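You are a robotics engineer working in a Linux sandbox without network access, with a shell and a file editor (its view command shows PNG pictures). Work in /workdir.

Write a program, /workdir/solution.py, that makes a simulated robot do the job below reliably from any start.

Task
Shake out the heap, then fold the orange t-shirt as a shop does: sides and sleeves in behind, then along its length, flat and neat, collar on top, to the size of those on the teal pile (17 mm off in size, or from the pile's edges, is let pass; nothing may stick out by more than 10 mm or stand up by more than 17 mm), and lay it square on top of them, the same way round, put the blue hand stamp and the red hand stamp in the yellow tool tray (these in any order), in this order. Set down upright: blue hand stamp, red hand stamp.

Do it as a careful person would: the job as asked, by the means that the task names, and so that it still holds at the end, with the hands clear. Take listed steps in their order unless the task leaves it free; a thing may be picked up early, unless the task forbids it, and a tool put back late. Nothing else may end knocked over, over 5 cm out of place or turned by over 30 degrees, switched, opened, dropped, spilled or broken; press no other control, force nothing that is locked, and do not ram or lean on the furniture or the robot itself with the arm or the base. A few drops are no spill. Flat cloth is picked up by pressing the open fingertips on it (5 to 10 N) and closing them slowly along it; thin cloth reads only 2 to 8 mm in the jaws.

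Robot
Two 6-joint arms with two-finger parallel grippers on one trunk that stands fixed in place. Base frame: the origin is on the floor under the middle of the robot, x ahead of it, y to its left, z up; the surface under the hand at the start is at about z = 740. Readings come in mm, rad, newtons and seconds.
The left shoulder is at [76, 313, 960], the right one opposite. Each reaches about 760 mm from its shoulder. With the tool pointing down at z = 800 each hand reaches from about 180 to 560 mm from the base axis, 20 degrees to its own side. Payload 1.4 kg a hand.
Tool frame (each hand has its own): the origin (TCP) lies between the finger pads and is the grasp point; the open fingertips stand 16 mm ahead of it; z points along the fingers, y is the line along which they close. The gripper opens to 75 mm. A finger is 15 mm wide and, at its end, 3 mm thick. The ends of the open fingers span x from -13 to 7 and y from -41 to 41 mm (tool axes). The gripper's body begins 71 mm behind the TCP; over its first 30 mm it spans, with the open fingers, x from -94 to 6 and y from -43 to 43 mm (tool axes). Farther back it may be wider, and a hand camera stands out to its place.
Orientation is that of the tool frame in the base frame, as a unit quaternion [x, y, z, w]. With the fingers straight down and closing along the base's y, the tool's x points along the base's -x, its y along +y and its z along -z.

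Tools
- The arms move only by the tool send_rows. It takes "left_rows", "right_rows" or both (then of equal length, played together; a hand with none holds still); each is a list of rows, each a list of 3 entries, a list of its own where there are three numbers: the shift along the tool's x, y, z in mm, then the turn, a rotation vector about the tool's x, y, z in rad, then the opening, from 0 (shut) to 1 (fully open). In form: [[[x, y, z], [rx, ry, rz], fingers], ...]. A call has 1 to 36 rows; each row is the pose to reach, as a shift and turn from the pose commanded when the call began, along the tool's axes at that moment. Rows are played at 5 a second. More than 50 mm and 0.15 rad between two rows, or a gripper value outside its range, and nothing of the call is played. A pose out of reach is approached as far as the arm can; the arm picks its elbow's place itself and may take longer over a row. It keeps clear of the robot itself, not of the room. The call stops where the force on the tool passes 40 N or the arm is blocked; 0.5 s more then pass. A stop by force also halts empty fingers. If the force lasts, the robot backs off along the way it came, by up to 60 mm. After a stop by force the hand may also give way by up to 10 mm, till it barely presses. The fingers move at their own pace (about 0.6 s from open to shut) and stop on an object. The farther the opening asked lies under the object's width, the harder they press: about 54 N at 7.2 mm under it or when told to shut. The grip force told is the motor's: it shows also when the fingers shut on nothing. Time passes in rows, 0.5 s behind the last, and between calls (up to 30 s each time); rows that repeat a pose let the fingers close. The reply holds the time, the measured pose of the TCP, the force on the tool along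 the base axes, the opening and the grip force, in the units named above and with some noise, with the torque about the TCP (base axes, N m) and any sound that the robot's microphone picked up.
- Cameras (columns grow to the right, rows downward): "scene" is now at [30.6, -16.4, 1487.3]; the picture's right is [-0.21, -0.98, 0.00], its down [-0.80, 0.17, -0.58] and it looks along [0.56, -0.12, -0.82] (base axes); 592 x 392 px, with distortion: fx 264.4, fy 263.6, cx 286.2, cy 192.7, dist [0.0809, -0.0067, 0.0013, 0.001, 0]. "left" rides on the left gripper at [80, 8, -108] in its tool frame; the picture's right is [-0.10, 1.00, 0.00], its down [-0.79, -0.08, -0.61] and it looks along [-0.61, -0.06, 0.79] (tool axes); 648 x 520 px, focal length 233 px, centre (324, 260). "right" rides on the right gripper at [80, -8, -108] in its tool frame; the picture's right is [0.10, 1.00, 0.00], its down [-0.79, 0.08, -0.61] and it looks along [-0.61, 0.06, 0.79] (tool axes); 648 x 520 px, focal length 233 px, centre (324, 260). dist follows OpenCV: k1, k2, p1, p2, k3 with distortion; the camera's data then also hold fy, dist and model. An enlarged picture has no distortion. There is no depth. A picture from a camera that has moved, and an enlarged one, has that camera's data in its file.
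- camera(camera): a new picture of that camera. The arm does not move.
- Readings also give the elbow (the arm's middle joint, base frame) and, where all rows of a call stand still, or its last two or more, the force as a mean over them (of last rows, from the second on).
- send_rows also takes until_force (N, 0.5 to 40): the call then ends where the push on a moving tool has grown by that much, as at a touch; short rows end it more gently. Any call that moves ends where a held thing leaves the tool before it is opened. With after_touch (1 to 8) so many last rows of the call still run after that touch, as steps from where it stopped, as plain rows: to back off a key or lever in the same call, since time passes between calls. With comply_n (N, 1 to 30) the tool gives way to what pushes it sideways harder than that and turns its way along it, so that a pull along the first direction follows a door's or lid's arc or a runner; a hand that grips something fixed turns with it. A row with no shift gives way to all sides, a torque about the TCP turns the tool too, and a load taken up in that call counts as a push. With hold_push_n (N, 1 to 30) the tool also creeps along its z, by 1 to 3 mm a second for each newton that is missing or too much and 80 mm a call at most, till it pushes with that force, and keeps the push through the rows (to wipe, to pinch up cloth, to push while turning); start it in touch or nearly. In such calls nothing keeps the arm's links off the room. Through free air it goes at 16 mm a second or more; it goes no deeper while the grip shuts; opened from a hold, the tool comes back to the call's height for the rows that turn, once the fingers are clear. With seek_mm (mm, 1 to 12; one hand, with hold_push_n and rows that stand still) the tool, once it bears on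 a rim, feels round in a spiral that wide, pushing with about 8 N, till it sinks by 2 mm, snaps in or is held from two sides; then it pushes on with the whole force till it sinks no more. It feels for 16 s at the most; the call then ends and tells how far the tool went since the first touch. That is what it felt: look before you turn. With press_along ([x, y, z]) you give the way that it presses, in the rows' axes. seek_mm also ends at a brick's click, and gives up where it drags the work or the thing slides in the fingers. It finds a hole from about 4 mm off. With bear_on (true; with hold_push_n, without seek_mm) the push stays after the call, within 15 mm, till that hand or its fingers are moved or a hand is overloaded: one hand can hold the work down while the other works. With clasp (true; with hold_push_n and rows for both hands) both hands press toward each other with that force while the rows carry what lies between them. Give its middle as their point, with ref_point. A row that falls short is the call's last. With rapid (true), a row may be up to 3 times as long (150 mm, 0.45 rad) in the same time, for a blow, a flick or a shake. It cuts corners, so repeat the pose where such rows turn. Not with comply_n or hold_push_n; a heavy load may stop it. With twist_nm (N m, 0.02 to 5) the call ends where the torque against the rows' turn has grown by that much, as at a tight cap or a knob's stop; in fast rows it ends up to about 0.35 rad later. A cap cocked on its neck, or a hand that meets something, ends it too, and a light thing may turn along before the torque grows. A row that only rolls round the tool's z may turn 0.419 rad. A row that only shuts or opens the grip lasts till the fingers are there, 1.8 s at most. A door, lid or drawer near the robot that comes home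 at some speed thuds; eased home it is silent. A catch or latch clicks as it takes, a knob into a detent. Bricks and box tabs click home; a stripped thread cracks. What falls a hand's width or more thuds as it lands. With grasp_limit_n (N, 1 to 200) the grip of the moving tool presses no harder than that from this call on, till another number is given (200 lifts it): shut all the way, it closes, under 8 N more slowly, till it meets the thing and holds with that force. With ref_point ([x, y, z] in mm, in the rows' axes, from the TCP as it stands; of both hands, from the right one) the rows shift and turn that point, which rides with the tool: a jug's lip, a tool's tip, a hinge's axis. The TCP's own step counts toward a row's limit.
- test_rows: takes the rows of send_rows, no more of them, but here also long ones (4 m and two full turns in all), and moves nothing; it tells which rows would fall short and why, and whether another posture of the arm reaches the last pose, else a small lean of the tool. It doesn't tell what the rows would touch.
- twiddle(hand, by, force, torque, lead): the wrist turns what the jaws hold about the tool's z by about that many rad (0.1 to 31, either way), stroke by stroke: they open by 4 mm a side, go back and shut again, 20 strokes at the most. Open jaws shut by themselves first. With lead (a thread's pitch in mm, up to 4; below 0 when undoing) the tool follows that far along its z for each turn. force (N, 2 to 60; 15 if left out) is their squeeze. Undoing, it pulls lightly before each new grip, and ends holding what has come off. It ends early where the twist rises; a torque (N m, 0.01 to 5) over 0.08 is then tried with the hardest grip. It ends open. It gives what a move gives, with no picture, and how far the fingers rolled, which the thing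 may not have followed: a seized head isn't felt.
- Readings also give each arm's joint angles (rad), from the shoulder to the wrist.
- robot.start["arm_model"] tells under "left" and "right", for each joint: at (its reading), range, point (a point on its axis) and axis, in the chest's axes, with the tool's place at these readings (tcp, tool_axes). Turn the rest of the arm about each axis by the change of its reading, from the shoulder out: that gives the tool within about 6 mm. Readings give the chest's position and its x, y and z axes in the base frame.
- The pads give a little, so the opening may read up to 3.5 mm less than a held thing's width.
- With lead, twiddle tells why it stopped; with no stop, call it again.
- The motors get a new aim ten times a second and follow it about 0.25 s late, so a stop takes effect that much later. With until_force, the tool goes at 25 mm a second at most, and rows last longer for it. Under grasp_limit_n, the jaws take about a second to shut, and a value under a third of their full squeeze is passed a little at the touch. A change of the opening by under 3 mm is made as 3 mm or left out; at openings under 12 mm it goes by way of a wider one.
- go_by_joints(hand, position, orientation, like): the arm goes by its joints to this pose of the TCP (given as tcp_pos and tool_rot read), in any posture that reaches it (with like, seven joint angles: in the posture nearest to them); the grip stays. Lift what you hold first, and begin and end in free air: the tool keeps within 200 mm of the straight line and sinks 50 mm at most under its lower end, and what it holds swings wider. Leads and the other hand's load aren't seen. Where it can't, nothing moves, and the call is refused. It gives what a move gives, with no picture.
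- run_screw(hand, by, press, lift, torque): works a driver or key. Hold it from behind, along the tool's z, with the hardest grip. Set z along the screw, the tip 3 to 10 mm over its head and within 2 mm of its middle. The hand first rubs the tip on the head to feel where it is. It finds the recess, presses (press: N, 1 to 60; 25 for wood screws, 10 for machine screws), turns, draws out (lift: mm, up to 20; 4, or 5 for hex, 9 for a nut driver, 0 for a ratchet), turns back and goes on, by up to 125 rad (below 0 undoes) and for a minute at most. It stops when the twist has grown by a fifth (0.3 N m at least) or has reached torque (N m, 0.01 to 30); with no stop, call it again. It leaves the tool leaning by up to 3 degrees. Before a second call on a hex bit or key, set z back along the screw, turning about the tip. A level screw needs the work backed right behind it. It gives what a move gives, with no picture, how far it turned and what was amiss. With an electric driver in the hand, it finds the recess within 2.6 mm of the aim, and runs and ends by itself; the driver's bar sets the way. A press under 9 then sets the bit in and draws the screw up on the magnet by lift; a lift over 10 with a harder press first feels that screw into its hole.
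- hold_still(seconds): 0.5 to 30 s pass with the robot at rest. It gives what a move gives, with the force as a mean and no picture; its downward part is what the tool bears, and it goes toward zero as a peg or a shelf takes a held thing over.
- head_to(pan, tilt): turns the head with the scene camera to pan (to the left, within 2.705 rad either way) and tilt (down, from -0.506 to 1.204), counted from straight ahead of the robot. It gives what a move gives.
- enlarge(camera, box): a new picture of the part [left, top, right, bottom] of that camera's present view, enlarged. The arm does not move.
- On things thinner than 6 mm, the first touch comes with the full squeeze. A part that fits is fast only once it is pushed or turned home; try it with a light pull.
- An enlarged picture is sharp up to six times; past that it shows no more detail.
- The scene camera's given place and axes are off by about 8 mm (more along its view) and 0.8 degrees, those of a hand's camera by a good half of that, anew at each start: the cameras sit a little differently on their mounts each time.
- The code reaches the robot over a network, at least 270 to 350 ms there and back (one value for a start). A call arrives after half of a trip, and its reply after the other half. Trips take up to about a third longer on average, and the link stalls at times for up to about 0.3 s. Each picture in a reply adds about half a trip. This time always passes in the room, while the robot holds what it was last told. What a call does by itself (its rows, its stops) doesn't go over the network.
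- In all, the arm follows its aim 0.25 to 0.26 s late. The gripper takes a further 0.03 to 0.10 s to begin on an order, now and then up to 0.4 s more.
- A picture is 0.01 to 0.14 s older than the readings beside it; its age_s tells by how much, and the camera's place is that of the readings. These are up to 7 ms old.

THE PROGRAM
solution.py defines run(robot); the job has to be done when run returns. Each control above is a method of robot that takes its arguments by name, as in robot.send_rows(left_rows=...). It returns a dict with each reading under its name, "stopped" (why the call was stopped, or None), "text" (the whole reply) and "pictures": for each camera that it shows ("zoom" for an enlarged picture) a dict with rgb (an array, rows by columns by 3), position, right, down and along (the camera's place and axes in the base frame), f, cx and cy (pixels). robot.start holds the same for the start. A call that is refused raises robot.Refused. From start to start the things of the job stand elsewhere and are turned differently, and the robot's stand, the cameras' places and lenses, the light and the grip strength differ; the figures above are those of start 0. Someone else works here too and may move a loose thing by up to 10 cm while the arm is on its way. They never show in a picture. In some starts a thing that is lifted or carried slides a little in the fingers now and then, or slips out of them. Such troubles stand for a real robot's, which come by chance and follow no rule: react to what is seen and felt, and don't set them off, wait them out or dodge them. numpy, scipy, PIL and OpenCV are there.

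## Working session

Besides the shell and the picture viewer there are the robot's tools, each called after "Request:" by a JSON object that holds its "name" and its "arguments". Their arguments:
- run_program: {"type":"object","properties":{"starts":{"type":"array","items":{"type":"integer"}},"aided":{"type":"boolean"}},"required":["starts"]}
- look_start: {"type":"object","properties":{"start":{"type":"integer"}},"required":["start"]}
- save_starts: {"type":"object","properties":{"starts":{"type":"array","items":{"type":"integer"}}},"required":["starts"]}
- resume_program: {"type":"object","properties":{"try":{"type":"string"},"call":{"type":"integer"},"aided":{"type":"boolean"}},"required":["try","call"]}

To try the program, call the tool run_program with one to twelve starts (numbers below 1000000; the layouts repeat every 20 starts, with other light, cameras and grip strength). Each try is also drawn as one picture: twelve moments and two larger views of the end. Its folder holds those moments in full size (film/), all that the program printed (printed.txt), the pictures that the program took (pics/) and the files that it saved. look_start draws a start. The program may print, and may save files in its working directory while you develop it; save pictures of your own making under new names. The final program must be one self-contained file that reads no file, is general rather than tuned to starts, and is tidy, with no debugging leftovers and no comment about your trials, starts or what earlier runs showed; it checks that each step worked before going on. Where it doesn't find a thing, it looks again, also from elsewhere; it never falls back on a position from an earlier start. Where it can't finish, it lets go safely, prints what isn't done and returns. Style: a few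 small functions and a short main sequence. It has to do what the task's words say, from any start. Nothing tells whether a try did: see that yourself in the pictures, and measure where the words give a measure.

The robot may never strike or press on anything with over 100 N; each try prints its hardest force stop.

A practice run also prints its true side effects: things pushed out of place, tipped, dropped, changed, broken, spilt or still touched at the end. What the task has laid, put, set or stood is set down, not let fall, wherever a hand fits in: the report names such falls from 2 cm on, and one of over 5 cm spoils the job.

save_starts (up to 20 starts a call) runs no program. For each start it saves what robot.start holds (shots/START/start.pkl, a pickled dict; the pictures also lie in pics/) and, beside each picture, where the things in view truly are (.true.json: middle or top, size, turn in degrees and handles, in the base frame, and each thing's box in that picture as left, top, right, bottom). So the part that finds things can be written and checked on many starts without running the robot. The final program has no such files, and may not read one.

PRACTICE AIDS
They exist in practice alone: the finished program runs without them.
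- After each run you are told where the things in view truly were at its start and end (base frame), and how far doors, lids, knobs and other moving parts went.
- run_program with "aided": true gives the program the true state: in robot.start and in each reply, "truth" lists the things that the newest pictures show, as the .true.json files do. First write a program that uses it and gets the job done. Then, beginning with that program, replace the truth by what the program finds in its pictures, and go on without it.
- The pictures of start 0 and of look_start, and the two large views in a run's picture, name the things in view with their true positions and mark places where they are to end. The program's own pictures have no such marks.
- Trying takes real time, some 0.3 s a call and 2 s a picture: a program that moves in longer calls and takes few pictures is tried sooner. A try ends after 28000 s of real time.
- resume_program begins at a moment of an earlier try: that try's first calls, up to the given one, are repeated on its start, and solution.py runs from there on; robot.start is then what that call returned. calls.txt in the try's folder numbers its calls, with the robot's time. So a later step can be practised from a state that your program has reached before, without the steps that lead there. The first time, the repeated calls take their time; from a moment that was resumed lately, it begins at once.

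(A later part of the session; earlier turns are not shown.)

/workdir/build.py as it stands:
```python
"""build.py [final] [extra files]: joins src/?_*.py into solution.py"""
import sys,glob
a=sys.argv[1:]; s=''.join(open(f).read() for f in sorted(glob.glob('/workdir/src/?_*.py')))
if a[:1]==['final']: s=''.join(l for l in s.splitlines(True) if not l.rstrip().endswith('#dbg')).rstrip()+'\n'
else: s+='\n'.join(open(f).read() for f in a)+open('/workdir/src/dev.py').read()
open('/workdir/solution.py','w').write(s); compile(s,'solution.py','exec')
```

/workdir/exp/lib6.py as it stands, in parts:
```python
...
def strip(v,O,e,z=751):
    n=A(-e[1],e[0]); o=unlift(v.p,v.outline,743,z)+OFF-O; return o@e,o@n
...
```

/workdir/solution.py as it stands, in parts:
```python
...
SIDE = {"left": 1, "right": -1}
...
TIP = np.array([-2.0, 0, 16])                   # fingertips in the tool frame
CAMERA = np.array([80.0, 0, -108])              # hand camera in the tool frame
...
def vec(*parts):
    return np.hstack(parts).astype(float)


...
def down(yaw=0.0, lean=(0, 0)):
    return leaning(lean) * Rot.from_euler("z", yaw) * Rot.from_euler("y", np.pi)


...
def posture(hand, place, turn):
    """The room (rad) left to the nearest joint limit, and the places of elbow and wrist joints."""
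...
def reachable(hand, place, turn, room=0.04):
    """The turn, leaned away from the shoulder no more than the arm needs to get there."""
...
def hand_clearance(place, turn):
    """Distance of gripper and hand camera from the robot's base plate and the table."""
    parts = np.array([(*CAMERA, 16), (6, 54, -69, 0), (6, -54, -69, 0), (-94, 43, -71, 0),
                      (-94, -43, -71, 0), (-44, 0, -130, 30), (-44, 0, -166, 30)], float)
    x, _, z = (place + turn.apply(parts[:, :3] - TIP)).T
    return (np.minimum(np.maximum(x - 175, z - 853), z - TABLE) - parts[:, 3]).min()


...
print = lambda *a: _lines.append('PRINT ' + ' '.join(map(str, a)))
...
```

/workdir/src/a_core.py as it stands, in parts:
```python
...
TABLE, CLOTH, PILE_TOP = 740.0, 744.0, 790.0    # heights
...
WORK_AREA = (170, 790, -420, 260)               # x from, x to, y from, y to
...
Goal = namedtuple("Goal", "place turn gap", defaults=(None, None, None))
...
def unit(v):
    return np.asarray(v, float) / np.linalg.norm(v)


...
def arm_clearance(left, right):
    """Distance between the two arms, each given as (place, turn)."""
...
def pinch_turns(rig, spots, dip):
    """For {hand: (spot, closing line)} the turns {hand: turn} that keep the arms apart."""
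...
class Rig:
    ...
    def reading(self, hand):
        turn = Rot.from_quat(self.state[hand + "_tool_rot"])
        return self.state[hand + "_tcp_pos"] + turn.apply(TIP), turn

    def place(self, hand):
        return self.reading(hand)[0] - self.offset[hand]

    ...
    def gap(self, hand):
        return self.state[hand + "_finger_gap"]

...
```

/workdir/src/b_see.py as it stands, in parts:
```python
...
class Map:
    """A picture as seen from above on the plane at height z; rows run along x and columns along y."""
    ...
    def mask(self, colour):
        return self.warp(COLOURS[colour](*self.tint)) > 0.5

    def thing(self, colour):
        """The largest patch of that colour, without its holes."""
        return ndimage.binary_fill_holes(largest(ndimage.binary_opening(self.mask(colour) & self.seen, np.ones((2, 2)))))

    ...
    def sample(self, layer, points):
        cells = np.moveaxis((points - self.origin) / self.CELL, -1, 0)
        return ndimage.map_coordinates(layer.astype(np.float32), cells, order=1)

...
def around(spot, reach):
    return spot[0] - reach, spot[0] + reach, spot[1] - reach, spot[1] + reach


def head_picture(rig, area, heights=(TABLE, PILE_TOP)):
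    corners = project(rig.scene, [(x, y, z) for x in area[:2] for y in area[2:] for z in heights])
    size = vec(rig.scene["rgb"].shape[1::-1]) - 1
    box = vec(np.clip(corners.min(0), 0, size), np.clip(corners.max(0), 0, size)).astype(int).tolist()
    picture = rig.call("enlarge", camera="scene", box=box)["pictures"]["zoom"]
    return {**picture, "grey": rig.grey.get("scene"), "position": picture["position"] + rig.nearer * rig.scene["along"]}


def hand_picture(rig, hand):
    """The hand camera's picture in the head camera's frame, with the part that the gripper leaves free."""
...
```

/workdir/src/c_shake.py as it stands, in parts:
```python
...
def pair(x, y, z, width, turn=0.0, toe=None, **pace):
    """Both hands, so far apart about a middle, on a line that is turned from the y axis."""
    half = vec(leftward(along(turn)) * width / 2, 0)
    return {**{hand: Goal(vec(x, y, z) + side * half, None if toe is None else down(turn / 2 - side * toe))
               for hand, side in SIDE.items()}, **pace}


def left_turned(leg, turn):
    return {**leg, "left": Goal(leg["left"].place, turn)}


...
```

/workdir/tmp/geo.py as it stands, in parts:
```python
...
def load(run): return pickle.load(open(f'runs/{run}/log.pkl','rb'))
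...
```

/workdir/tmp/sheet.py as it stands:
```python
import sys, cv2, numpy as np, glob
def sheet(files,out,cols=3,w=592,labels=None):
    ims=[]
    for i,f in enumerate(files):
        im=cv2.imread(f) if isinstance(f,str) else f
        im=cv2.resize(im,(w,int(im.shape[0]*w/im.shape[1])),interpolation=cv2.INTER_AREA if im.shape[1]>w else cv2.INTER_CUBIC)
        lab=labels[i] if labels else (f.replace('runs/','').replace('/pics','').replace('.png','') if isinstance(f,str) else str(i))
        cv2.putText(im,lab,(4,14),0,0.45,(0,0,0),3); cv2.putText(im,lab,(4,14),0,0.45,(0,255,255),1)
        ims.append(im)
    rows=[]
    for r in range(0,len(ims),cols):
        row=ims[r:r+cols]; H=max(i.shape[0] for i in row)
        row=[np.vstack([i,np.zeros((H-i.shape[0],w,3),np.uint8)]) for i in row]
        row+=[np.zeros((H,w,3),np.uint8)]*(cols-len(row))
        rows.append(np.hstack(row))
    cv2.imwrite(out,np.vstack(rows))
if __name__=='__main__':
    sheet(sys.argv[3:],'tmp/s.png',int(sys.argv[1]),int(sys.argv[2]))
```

```bash
cd /workdir; python3 build.py final; cp solution.py tmp/sol.py; cat > tmp/k1.py <<'E'
import sys; sys.path.insert(0,'tmp')
from sol import *
np.set_printoptions(precision=2,suppress=True,linewidth=200)
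for hand,p in (('right',(686,-166,758)),('right',(670,-180,758)),('right',(655,-190,758)),('left',(655,133,758)),('left',(660,60,758)),('left',(640,150,758))):
    for toe in (0.25,0.6,0.9):
        t=reachable(hand,vec(p),down(-SIDE[hand]*toe))
        print(hand,p,toe,'lean %.2f room %.2f clear %.0f'%(np.arccos(-t.apply([0,0,1])[2]),posture(hand,vec(p),t)[0],hand_clearance(vec(p),t)), 'cam',(t.apply(CAMERA-TIP)+p).round())
E
python3 tmp/k1.py; grep -h -B3 "flat \[" runs/05[56]_start*/log.txt | grep -E " [lr] goal" | sed 's/  */ /g; s/\. / /g; s/\.\]/]/g' | cut -c1-110 | head -30
```

```text
right (686, -166, 758) 0.25 lean 0.64 room 0.06 clear 53 cam [ 550. -198.  809.]
right (686, -166, 758) 0.6 lean 0.62 room 0.05 clear 59 cam [ 562. -224.  815.]
right (686, -166, 758) 0.9 lean 0.60 room 0.05 clear 65 cam [ 577. -243.  825.]
right (670, -180, 758) 0.25 lean 0.56 room 0.06 clear 64 cam [ 538. -211.  820.]
right (670, -180, 758) 0.6 lean 0.54 room 0.05 clear 70 cam [ 550. -237.  826.]
right (670, -180, 758) 0.9 lean 0.52 room 0.05 clear 71 cam [ 567. -255.  835.]
right (655, -190, 758) 0.25 lean 0.48 room 0.04 clear 74 cam [ 528. -219.  830.]
right (655, -190, 758) 0.6 lean 0.48 room 0.06 clear 77 cam [ 539. -245.  833.]
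right (655, -190, 758) 0.9 lean 0.46 room 0.06 clear 76 cam [ 556. -263.  842.]
left (655, 133, 758) 0.25 lean 0.54 room 0.05 clear 66 cam [525. 167. 822.]
left (655, 133, 758) 0.6 lean 0.54 room 0.06 clear 68 cam [537. 194. 824.]
left (655, 133, 758) 0.9 lean 0.52 room 0.06 clear 73 cam [553. 212. 833.]
left (660, 60, 758) 0.25 lean 0.66 room 0.06 clear 50 cam [526. 102. 806.]
left (660, 60, 758) 0.6 lean 0.66 room 0.06 clear 51 cam [537. 128. 807.]
left (660, 60, 758) 0.9 lean 0.64 room 0.05 clear 59 cam [553. 147. 815.]
left (640, 150, 758) 0.25 lean 0.46 room 0.04 clear 77 cam [516. 182. 833.]
left (640, 150, 758) 0.6 lean 0.46 room 0.06 clear 79 cam [527. 208. 835.]
left (640, 150, 758) 0.9 lean 0.44 room 0.06 clear 78 cam [544. 226. 842.]
 l goal [649 134 758] z [ 0.5 -0.1 -0.9] err [ 1.3 -7.4 13.3] F [ 2.7 -1.3 0.5] gap 2.2
 r goal [ 677 -165 758] z [ 0.6 0.1 -0.8] err [-3.9 6.3 5 ] F [-5.6 -1.1 1.2] gap 2.5
 l goal [628 130 758] z [ 0.4 -0.1 -0.9] err [-6.3 -1.9 -5.9] F [-5.7 1.2 1.8] gap 1.9
 r goal [ 677 -166 758] z [ 0.6 0.1 -0.8] err [-1.9 3.7 1.5] F [-5.1 -1.1 -0.2] gap 1.6
 l goal [623 129 758] z [ 0.4 -0.1 -0.9] err [ 1.3 -6.3 24.4] F [ 3.7 -1.9 -0.4] gap 2.6
 r goal [ 672 -167 758] z [ 0.6 0.1 -0.8] err [ 0.1 13.2 16.8] F [-2.2 0 1.4] gap 2.2
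 l goal [654 134 758] z [ 0.5 -0.1 -0.9] err [-0.9 -4 5.9] F [-6.3 1.8 0.1] gap 2.1
 r goal [ 682 -164 758] z [ 0.6 0.1 -0.8] err [0.6 5.1 7.6] F [0.7 1 0.7] gap 2.7
 l goal [654 134 758] z [ 0.5 -0.1 -0.9] err [-4.4 -5.2 4.7] F [-4.7 1.5 0.7] gap 2.1
 r goal [ 682 -164 758] z [ 0.6 0.1 -0.8] err [ 3.5 0.5 10.1] F [-5.5 -1.4 0.2] gap 2.5
 l goal [590 96 758] z [ 0.4 -0.1 -0.9] err [ 1.9 -9.5 12.1] F [ 0.3 -1 0.3] gap 2.4
 r goal [ 679 -190 758] z [ 0.6 0.1 -0.8] err [-2.3 2.8 6.3] F [ 2.7 1.6 -0.6] gap 2.2
 l goal [594 97 758] z [ 0.4 -0.1 -0.9] err [-1.8 -7.1 9.7] F [ 2.1 -0.3 -0.1] gap 2.0
 r goal [ 683 -189 758] z [ 0.6 0.1 -0.8] err [-4.3 -1.5 3.9] F [-4.9 -0.9 0.8] gap 2.6
 l goal [594 97 758] z [ 0.4 -0.1 -0.9] err [ 1.2 -7.3 11.3] F [ 2.6 -2.5 0.2] gap 2.0
 r goal [ 683 -189 758] z [ 0.6 0.1 -0.8] err [-5.5 -1.3 2.3] F [-6.7 -1.2 0.6] gap 2.6
 l goal [635 132 758] z [ 0.5 -0.1 -0.9] err [-4.1 -4.1 1 ] F [-2 -0.1 0.5] gap 2.7
 r goal [ 663 -166 758] z [ 0.6 0.1 -0.8] err [-1.2 3 8.1] F [-3.7 -0.1 1.7] gap 2.3
 l goal [617 131 758] z [ 0.5 -0.1 -0.9] err [ 3.8 -6.6 5.2] F [ 1.8 -0.9 0.7] gap 1.9
 r goal [ 646 -168 758] z [ 0.6 0.1 -0.8] err [ 2 5.6 13.2] F [1.6 1.5 1.1] gap 2.3
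 l goal [617 131 758] z [ 0.5 -0.1 -0.9] err [ 1.6 -5.4 2.4] F [-6.7 1.3 0.6] gap 1.9
 r goal [ 646 -168 758] z [ 0.6 0.1 -0.8] err [-6 3.1 6.9] F [-4.7 -0.2 0.5] gap 2.3
 l goal [617 131 758] z [ 0.5 -0.1 -0.9] err [ 1.9 -8.4 3 ] F [-5.3 2 0.2] gap 1.9
 r goal [ 646 -168 758] z [ 0.6 0.1 -0.8] err [-6.8 2.1 7.5] F [-5.4 -1.3 1.1] gap 2.3
 l goal [627 132 758] z [ 0.5 -0.1 -0.9] err [ 1.6 -11.1 4.9] F [-1.6 -0.4 0.6] gap 1.9
 r goal [ 655 -167 758] z [ 0.6 0.1 -0.8] err [-3.7 4.9 3.6] F [4 1 0.3] gap 2.7
 l goal [627 132 758] z [ 0.5 -0.1 -0.9] err [-0.5 -9.9 1.9] F [-5.9 0.5 1.4] gap 1.9
 r goal [ 655 -167 758] z [ 0.6 0.1 -0.8] err [-5.4 1.1 2.7] F [-5.1 -0.6 0.7] gap 2.7
 l goal [627 132 758] z [ 0.5 -0.1 -0.9] err [-0.3 -9.6 4 ] F [-7 2 0.9] gap 2.3
 r goal [ 655 -167 758] z [ 0.6 0.1 -0.8] err [-3.1 4.9 2.1] F [-6.5 -0.6 1.8] gap 2.7
```

```bash
cd /workdir; cat > tmp/k2.py <<'E'
import re,glob,numpy as np
num=r'(-?\d+\.?\d*)'
out={}
for f in sorted(glob.glob('runs/05[456]_start*/log.txt')):
    last={}
    for l in open(f):
        m=re.match(r' +([lr]) goal \[ *'+num+' +'+num+' +'+num+r'.*err \[ *'+num+' +'+num+' +'+num+r' *\] F \[ *'+num+' +'+num+' +'+num+r' *\] gap '+num,l)
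        if m and float(m[11])>22: last[m[1]]=(float(m[10]),float(m[11]),float(m[7]),float(m[2]))
        m=re.match(r' +pinched (\w+) .* z '+num+r' gap '+num+r' offset \[ *'+num+' +'+num+' +'+num+r' *\] view '+num,l)
        if m:
            F,g,ez,x=last[m[1][0]]
            out.setdefault((round(g/9.4),m[1][0]),[]).append((F,float(m[3]),float(m[6]),float(m[7]),f[5:16]))
for k,v in sorted(out.items()):
    print('gap~',k[0]*9.4,k[1],len(v))
    if k[0]>=6: print('   ',' '.join(f'F{F:.0f}/g{g:.1f}/z{z:.0f}' for F,g,z,s,_ in sorted(v)))
    else:
        A=np.array([q[:4] for q in v])
        for lo,hi in ((-9,3),(3,5),(5,7),(7,9),(9,12),(12,40)):
            S=A[(A[:,0]>=lo)&(A[:,0]<hi)]
            if len(S): print(f'    F {lo}-{hi}: n {len(S)} miss {(S[:,1]<1.2).sum()}')
E
python3 tmp/k2.py
```

```text
gap~ 37.6 l 258
    F -9-3: n 11 miss 3
    F 3-5: n 10 miss 0
    F 5-7: n 32 miss 3
    F 7-9: n 63 miss 13
    F 9-12: n 97 miss 13
    F 12-40: n 45 miss 19
gap~ 37.6 r 203
    F -9-3: n 15 miss 1
    F 3-5: n 18 miss 2
    F 5-7: n 51 miss 4
    F 7-9: n 77 miss 7
    F 9-12: n 27 miss 3
    F 12-40: n 15 miss 6
gap~ 56.400000000000006 l 45
    F1/g2.2/z11 F3/g1.7/z13 F4/g2.2/z3 F6/g3.0/z-2 F7/g3.0/z8 F7/g4.0/z2 F7/g6.4/z0 F8/g2.2/z9 F8/g5.1/z4 F8/g5.0/z-2 F8/g4.7/z0 F8/g6.5/z-1 F8/g5.2/z-1 F9/g7.5/z0 F9/g4.5/z0 F9/g9.6/z-0 F10/g8.0/z8 F10/g8.2/z-0 F10/g8.0/z1 F10/g4.0/z-2 F10/g7.0/z-0 F10/g8.0/z0 F10/g7.8/z1 F11/g3.5/z1 F11/g6.2/z8 F11/g8.1/z2 F11/g8.6/z10 F11/g3.6/z7 F12/g4.2/z3 F12/g7.2/z8 F12/g6.9/z-1 F12/g4.4/z9 F12/g8.1/z11 F14/g3.0/z-2 F16/g3.4/z5 F17/g2.0/z-4 F19/g2.2/z0 F19/g2.4/z0 F19/g0.0/z-2 F19/g4.2/z-6 F20/g0.0/z-2 F20/g2.3/z-3 F23/g0.0/z8 F23/g4.1/z7 F24/g0.0/z7
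gap~ 56.400000000000006 r 56
    F0/g0.0/z5 F1/g0.0/z6 F1/g3.0/z2 F1/g1.1/z3 F1/g2.2/z4 F2/g4.2/z1 F2/g0.8/z0 F2/g6.4/z1 F3/g0.8/z1 F4/g2.3/z-2 F4/g5.0/z-0 F5/g4.3/z1 F5/g3.4/z-1 F6/g2.8/z0 F6/g0.0/z-2 F6/g3.4/z-1 F7/g4.2/z-0 F7/g3.5/z-1 F7/g0.0/z-1 F7/g3.4/z5 F7/g4.5/z-2 F7/g4.8/z1 F7/g4.3/z4 F8/g0.0/z-3 F8/g3.1/z2 F8/g7.2/z-1 F8/g8.4/z-1 F8/g4.7/z-1 F8/g0.0/z-4 F9/g0.0/z-3 F9/g4.7/z1 F9/g4.8/z-0 F9/g7.0/z-1 F9/g0.0/z-3 F9/g0.0/z-3 F9/g2.3/z0 F9/g0.0/z-2 F10/g0.0/z-1 F10/g0.0/z-3 F10/g4.0/z-0 F10/g6.6/z-1 F10/g0.0/z-1 F10/g6.7/z-1 F10/g7.7/z2 F10/g0.0/z-1 F10/g4.4/z-1 F10/g0.0/z-2 F11/g6.8/z2 F11/g7.8/z2 F12/g7.4/z-0 F14/g6.2/z-0 F17/g0.0/z-1 F18/g2.2/z-1 F19/g2.9/z1 F23/g4.6/z-0 F34/g4.0/z7
gap~ 65.8 l 14
    F0/g0.0/z6 F1/g0.0/z5 F1/g0.0/z10 F1/g0.0/z6 F1/g0.0/z11 F1/g0.0/z8 F2/g2.7/z14 F2/g3.9/z14 F7/g4.5/z-2 F7/g4.8/z-2 F10/g2.9/z-2 F10/g4.0/z5 F10/g3.0/z8 F12/g6.7/z-2
gap~ 65.8 r 7
    F4/g4.3/z-0 F5/g6.4/z1 F7/g6.8/z1 F8/g4.6/z-0 F9/g4.3/z3 F9/g4.1/z0 F10/g7.2/z3
gap~ 75.2 l 2
    F9/g4.3/z-0 F10/g8.7/z-1
gap~ 75.2 r 1
    F12/g9.1/z0
```

```bash
cd /workdir; cat > tmp/k3.py <<'E'
import sys; sys.path.insert(0,'tmp')
from sol import *
np.set_printoptions(precision=2,suppress=True,linewidth=200)
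def ev(leg):
    P={h:(leg[h].place,reachable(h,leg[h].place,leg[h].turn)) for h in SIDE}
    return 'arms %.0f'%arm_clearance(P['left'],P['right'])+''.join(' | %s room %.2f clear %.0f'%(h[0],posture(h,*P[h])[0],hand_clearance(*P[h])) for h in SIDE)
print('old',ev(left_turned(pair(440,0,760,290,1.57,0.3),down(-0.785,(0,-0.5)))))
for x,w,a in ((425,240,1.57),(425,240,1.85),(430,260,1.85),(425,220,1.75),(430,250,1.75)):
    for ll,ly in (((0,-0.5),-0.8),((0,-0.8),-0.8),((0.2,-0.8),-0.8),((0,-0.8),-1.3),((0.2,-0.8),-1.3)):
        for rl in ((0,0),(-0.3,0.4)):
            leg=left_turned(pair(x,0,760,w,a,0.3),down(ly,ll)); leg['right']=Goal(leg['right'].place,down(1.1,rl))
            print(x,w,a,ll,ly,rl,ev(leg))
class R: offset={h:np.zeros(3) for h in SIDE}
for far,near in (((590,0),(265,-10)),((560,40),(285,-40)),((550,0),(290,-5)),((560,25),(285,-25))):
    spots={'left':(vec(far),unit(vec(1,0.7))),'right':(vec(near),unit(vec(-1,0.7)))}
    t=pinch_turns(R,spots,0.14)
    P={h:(vec(spots[h][0],TABLE),t[h]) for h in SIDE}
    print(far,near,'arms %.0f'%arm_clearance(P['left'],P['right']),[(round(t[h].apply(unit(CAMERA-TIP))[2],2),round(hand_clearance(*P[h])),t[h].apply([0,1,0])[:2]) for h in SIDE])
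E
python3 tmp/k3.py
```

```text
old arms 24 | l room 0.98 clear 46 | r room 0.04 clear 80
425 240 1.57 (0, -0.5) -0.8 (0, 0) arms 8 | l room 0.96 clear 57 | r room 0.06 clear 89
425 240 1.57 (0, -0.5) -0.8 (-0.3, 0.4) arms 69 | l room 0.96 clear 57 | r room 0.04 clear 61
425 240 1.57 (0, -0.8) -0.8 (0, 0) arms 39 | l room 0.80 clear 48 | r room 0.06 clear 89
425 240 1.57 (0, -0.8) -0.8 (-0.3, 0.4) arms 115 | l room 0.80 clear 48 | r room 0.04 clear 61
425 240 1.57 (0.2, -0.8) -0.8 (0, 0) arms 69 | l room 0.62 clear 36 | r room 0.06 clear 89
425 240 1.57 (0.2, -0.8) -0.8 (-0.3, 0.4) arms 134 | l room 0.62 clear 36 | r room 0.04 clear 61
425 240 1.57 (0, -0.8) -1.3 (0, 0) arms 49 | l room 0.75 clear 34 | r room 0.06 clear 89
425 240 1.57 (0, -0.8) -1.3 (-0.3, 0.4) arms 118 | l room 0.75 clear 34 | r room 0.04 clear 61
425 240 1.57 (0.2, -0.8) -1.3 (0, 0) arms 79 | l room 0.58 clear 28 | r room 0.06 clear 89
425 240 1.57 (0.2, -0.8) -1.3 (-0.3, 0.4) arms 134 | l room 0.58 clear 28 | r room 0.04 clear 61
425 240 1.85 (0, -0.5) -0.8 (0, 0) arms -39 | l room 0.84 clear 62 | r room 0.06 clear 86
425 240 1.85 (0, -0.5) -0.8 (-0.3, 0.4) arms 21 | l room 0.84 clear 62 | r room 0.05 clear 55
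425 240 1.85 (0, -0.8) -0.8 (0, 0) arms 0 | l room 0.90 clear 48 | r room 0.06 clear 86
425 240 1.85 (0, -0.8) -0.8 (-0.3, 0.4) arms 71 | l room 0.90 clear 48 | r room 0.05 clear 55
425 240 1.85 (0.2, -0.8) -0.8 (0, 0) arms 33 | l room 0.73 clear 36 | r room 0.06 clear 86
425 240 1.85 (0.2, -0.8) -0.8 (-0.3, 0.4) arms 87 | l room 0.73 clear 36 | r room 0.05 clear 55
425 240 1.85 (0, -0.8) -1.3 (0, 0) arms 13 | l room 0.85 clear 34 | r room 0.06 clear 86
425 240 1.85 (0, -0.8) -1.3 (-0.3, 0.4) arms 70 | l room 0.85 clear 34 | r room 0.05 clear 55
425 240 1.85 (0.2, -0.8) -1.3 (0, 0) arms 36 | l room 0.69 clear 28 | r room 0.06 clear 86
425 240 1.85 (0.2, -0.8) -1.3 (-0.3, 0.4) arms 87 | l room 0.69 clear 28 | r room 0.05 clear 55
430 260 1.85 (0, -0.5) -0.8 (0, 0) arms -36 | l room 0.85 clear 57 | r room 0.05 clear 83
430 260 1.85 (0, -0.5) -0.8 (-0.3, 0.4) arms 23 | l room 0.85 clear 57 | r room 0.05 clear 49
430 260 1.85 (0, -0.8) -0.8 (0, 0) arms 11 | l room 0.89 clear 48 | r room 0.05 clear 83
430 260 1.85 (0, -0.8) -0.8 (-0.3, 0.4) arms 72 | l room 0.89 clear 48 | r room 0.05 clear 49
430 260 1.85 (0.2, -0.8) -0.8 (0, 0) arms 35 | l room 0.72 clear 36 | r room 0.05 clear 83
430 260 1.85 (0.2, -0.8) -0.8 (-0.3, 0.4) arms 89 | l room 0.72 clear 36 | r room 0.05 clear 49
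430 260 1.85 (0, -0.8) -1.3 (0, 0) arms 18 | l room 0.84 clear 34 | r room 0.05 clear 83
430 260 1.85 (0, -0.8) -1.3 (-0.3, 0.4) arms 72 | l room 0.84 clear 34 | r room 0.05 clear 49
430 260 1.85 (0.2, -0.8) -1.3 (0, 0) arms 37 | l room 0.69 clear 28 | r room 0.05 clear 83
430 260 1.85 (0.2, -0.8) -1.3 (-0.3, 0.4) arms 89 | l room 0.69 clear 28 | r room 0.05 clear 49
425 220 1.75 (0, -0.5) -0.8 (0, 0) arms -28 | l room 0.85 clear 69 | r room 0.05 clear 89
425 220 1.75 (0, -0.5) -0.8 (-0.3, 0.4) arms 34 | l room 0.85 clear 69 | r room 0.06 clear 59
425 220 1.75 (0, -0.8) -0.8 (0, 0) arms 2 | l room 0.90 clear 48 | r room 0.05 clear 89
425 220 1.75 (0, -0.8) -0.8 (-0.3, 0.4) arms 78 | l room 0.90 clear 48 | r room 0.06 clear 59
425 220 1.75 (0.2, -0.8) -0.8 (0, 0) arms 35 | l room 0.72 clear 36 | r room 0.05 clear 89
425 220 1.75 (0.2, -0.8) -0.8 (-0.3, 0.4) arms 100 | l room 0.72 clear 36 | r room 0.06 clear 59
425 220 1.75 (0, -0.8) -1.3 (0, 0) arms 15 | l room 0.84 clear 34 | r room 0.05 clear 89
425 220 1.75 (0, -0.8) -1.3 (-0.3, 0.4) arms 84 | l room 0.84 clear 34 | r room 0.06 clear 59
425 220 1.75 (0.2, -0.8) -1.3 (0, 0) arms 45 | l room 0.68 clear 28 | r room 0.05 clear 89
425 220 1.75 (0.2, -0.8) -1.3 (-0.3, 0.4) arms 101 | l room 0.68 clear 28 | r room 0.06 clear 59
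430 250 1.75 (0, -0.5) -0.8 (0, 0) arms -21 | l room 0.88 clear 59 | r room 0.04 clear 85
430 250 1.75 (0, -0.5) -0.8 (-0.3, 0.4) arms 40 | l room 0.88 clear 59 | r room 0.06 clear 52
430 250 1.75 (0, -0.8) -0.8 (0, 0) arms 20 | l room 0.86 clear 48 | r room 0.04 clear 85
430 250 1.75 (0, -0.8) -0.8 (-0.3, 0.4) arms 90 | l room 0.86 clear 48 | r room 0.06 clear 52
430 250 1.75 (0.2, -0.8) -0.8 (0, 0) arms 50 | l room 0.69 clear 36 | r room 0.04 clear 85
430 250 1.75 (0.2, -0.8) -0.8 (-0.3, 0.4) arms 107 | l room 0.69 clear 36 | r room 0.06 clear 52
430 250 1.75 (0, -0.8) -1.3 (0, 0) arms 31 | l room 0.81 clear 34 | r room 0.04 clear 85
430 250 1.75 (0, -0.8) -1.3 (-0.3, 0.4) arms 89 | l room 0.81 clear 34 | r room 0.06 clear 52
430 250 1.75 (0.2, -0.8) -1.3 (0, 0) arms 51 | l room 0.65 clear 28 | r room 0.04 clear 85
430 250 1.75 (0.2, -0.8) -1.3 (-0.3, 0.4) arms 106 | l room 0.65 clear 28 | r room 0.06 clear 52
(590, 0) (265, -10) arms 63 [(np.float64(0.36), 38, array([0.78, 0.61])), (np.float64(0.66), 20, array([-0.94,  0.32]))]
(560, 40) (285, -40) arms 30 [(np.float64(0.46), 52, array([0.83, 0.54])), (np.float64(0.83), 39, array([-0.86,  0.48]))]
(550, 0) (290, -5) arms 35 [(np.float64(0.46), 52, array([0.83, 0.54])), (np.float64(0.66), 32, array([-0.86,  0.5 ]))]
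(560, 25) (285, -25) arms 73 [(np.float64(0.46), 52, array([0.83, 0.54])), (np.float64(0.66), 36, array([-0.9 ,  0.41]))]
```

```bash
cd /workdir; python3 - <<'E'
import re,glob
for f in sorted(glob.glob('runs/05[56]_start*/log.txt')):
    L=open(f).read().split('\n')
    for i,l in enumerate(L):
        if l.strip().startswith('strip ['):
            a=[re.sub(r'[\[\]\.]','',x).split() for x in L[i+1:i+3]]
            a=[[int(v) for v in x] for x in a]
            print(f[5:16],'w',' '.join('%3d'%(q-p) for p,q in zip(*a)),'| mid',' '.join('%d'%((q+p)/2) for p,q in list(zip(*a))[::4]), '|', re.findall(r'sleeves \S+ \S+','\n'.join(L[:i]))[-1])
E
python3 tmp/sheet.py 6 265 $(ls runs/05[56]_start*/*z_strip.png | head -18)
```

```text
055_start40 w 181 182 186 188 185 186 185 188 191 192 192 193 192 191 189 185 175 168 | mid 1 0 0 -1 3 | sleeves 243.15 -238.51
055_start43 w 177 178 180 180 181 182 181 183 186 188 188 186 185 181 180 174 163 148 | mid 0 0 -1 0 6 | sleeves 202.06 -251.92
055_start44 w 192 195 193 194 194 195 194 195 198 200 198 196 192 186 179 172 165 157 | mid 3 -1 -3 1 6 | sleeves 220.14 -201.41
055_start47 w 181 179 179 175 174 172 172 168 171 171 169 167 169 166 165 160 151 143 | mid 1 0 0 1 2 | sleeves 203.15 -231.88
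055_start50 w 196 199 200 200 200 199 199 201 202 203 200 193 189 184 180 174 168 159 | mid 5 -1 -3 1 9 | sleeves 238.64 -215.15
055_start52 w 187 193 195 196 197 197 197 198 199 198 197 199 196 192 187 180 170 157 | mid 1 0 0 -1 7 | sleeves 247.46 -252.49
055_start53 w 193 193 187 183 183 184 186 188 193 196 194 193 195 192 189 180 169 158 | mid -5 1 1 -1 -1 | sleeves 226.83 -231.33
055_start55 w 186 191 193 197 198 199 199 198 198 199 196 194 193 186 178 173 169 161 | mid 4 -1 -4 1 3 | sleeves 186.28 -234.39
055_start59 w 191 201 200 193 189 192 188 188 193 194 192 188 187 182 180 171 156 149 | mid 10 -4 0 0 -4 | sleeves 232.66 -246.46
056_start60 w 187 186 185 184 180 178 175 176 173 174 175 174 174 174 172 173 170 170 | mid 1 0 0 0 1 | sleeves 250.95 -247.70
056_start62 w 195 194 192 193 189 185 184 181 182 180 185 184 188 187 187 189 189 189 | mid -1 0 2 -1 -4 | sleeves 246.87 -249.99
056_start63 w 196 197 195 193 189 187 184 184 185 183 183 182 181 181 180 179 178 179 | mid 0 0 0 0 -1 | sleeves 245.56 -239.54
056_start66 w 176 181 181 181 180 178 177 176 176 176 176 178 181 183 184 185 185 185 | mid 2 0 0 0 2 | sleeves 210.94 -246.66
056_start69 w 217 217 211 204 204 205 202 204 203 200 201 198 197 197 198 194 191 189 | mid 0 0 -2 0 0 | sleeves 227.33 -200.32
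056_start72 w 194 193 190 189 185 183 181 179 178 176 176 176 174 175 175 174 176 177 | mid 1 0 0 0 0 | sleeves 227.78 -236.18
056_start77 w 199 199 199 199 199 197 194 195 196 195 195 196 195 196 194 191 189 190 | mid 2 0 -1 0 2 | sleeves 239.81 -249.95
```

View /workdir/tmp/s.png

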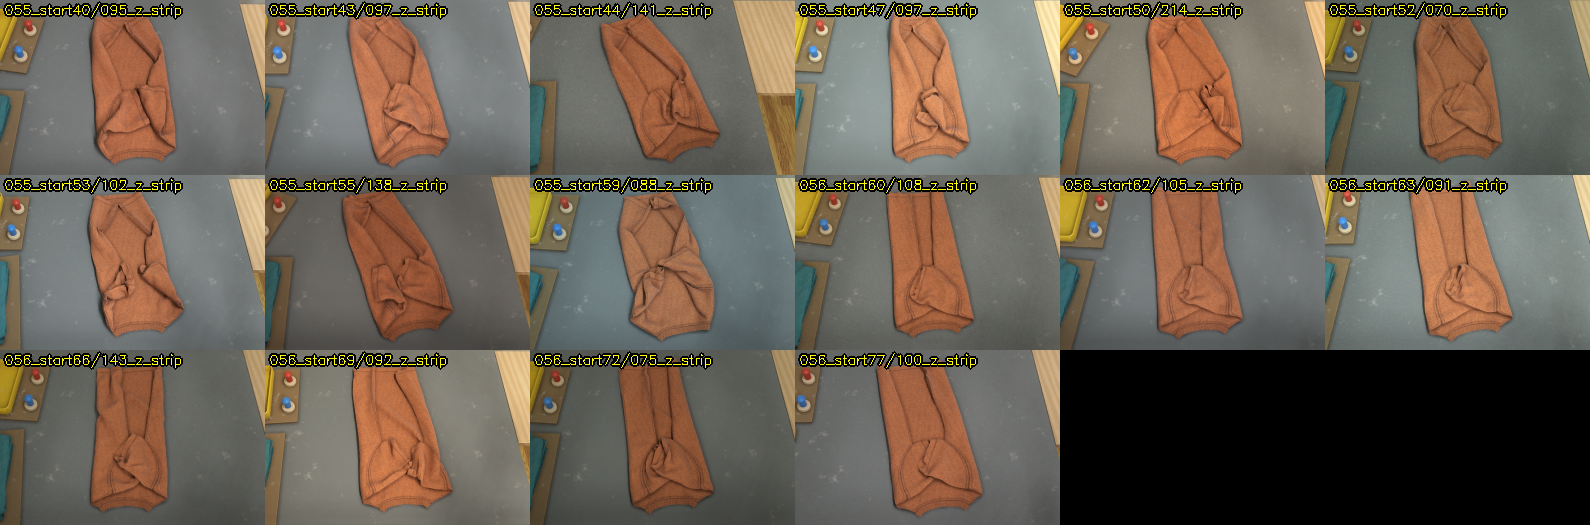

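```bash
cd /workdir; cat > tmp/k4.py <<'E'
import sys,re,glob,pickle,os; sys.path.insert(0,'tmp')
from sol import *
from sheet import sheet
np.set_printoptions(precision=0,suppress=True,linewidth=200)
num=r'(-?\d+\.?\d*)'
class Fake(Rig):
    def __init__(s): pass
    def call(s,name,**k): return s.reply
cases=[]
for d in sorted(glob.glob('runs/05[56]_start*')):
    L=pickle.load(open(d+'/log.pkl','rb')); S=pickle.load(open(d+'/rig.pkl','rb'))
    regs=sorted(glob.glob(d+'/*_reg[lr].png')); pins=[int(os.path.basename(f)[:3]) for f in sorted(glob.glob(d+'/*_pinch.png'))]
    key=None;k=0;usual={'left':[],'right':[]};pend=[]
    for l in open(d+'/log.txt'):
        m=re.match(r'\[(\d+)\|(\d+)\] send',l)
        if m: key=int(m[2])
        m=re.match(r' +register (\w+) \[ *'+num+' +'+num+r' *\] differ '+num+r' offset \[ *'+num+' +'+num+' +'+num+r' *\] hand off spot \[ *'+num+' +'+num,l)
        if m:
            n=int(os.path.basename(regs[k])[:3]);k+=1; h=m[1]; v=[float(x) for x in m.groups()[1:]]
            rig=Fake(); vars(rig).update(pickle.loads(S[key])[0]); rig.scene=S['scene']; rig.offset[h]=vec(v[3:6]); rig.reply=L[n][1]
            rig.state=rig.reply if 'left_tcp_pos' in rig.reply else L[n-1][1]
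            spot=rig.place(h)[:2]-v[0:2]-vec(v[6:8]); pic=hand_picture(rig,h)
            p=max(q for q in pins if q<n); rig.reply=L[p][1]
            hp=head_picture(rig,WORK_AREA); view=Map(hp,around(spot,100),CLOTH+(5 if rig.gap(h)>50 else 0)); 
            close=Map(pic,around(spot,92),CLOTH); b=24; cells=close.xy[b:-b,b:-b]
            sight=rig.reading(h)[1].apply(unit(TIP-CAMERA))
            c=dict(run=d[5:],n=n,h=h,spot=spot,old=vec(v[0:2]),od=v[2],off=vec(v[3:5]),usual=np.median(usual[h],0) if usual[h] else None,sight=sight,
                   cloth=close.mask('orange'),seen=close.seen,T=view.sample(view.thing('orange'),cells),cells=cells.astype(np.float32),
                   S=np.max([view.sample(view.thing('orange'),cells+z*sight[:2]/sight[2]) for z in range(0,25,3)],0),rgb=cv2.remap(pic['rgb'],close.pixel,None,1),hand=rig.place(h)[:2],caught=None)
            cases.append(c); pend.append(c)
        m=re.match(r' +pinched (\w+) .*gap '+num+r' offset \[ *'+num+' +'+num+' +'+num+r' *\] view '+num,l)
        if m:
            for c in pend:
                if c['h']==m[1]: c['caught']=float(m[2])>1.2; c['final']=vec(float(m[3]),float(m[4]))
            if any(c['h']==m[1] for c in pend) and float(m[2])>1.2 and float(m[6])>0.55: usual[m[1]].append((float(m[3]),float(m[4])))
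            pend=[c for c in pend if c['h']!=m[1]]
        if 'Mishap' in l: pend=[]
pickle.dump(cases,open('tmp/regs.pkl','wb')); print(len(cases))
E
time python3 tmp/k4.py
```

```text
828
real	0m22.960s
user	0m19.988s
sys	0m2.063s
```

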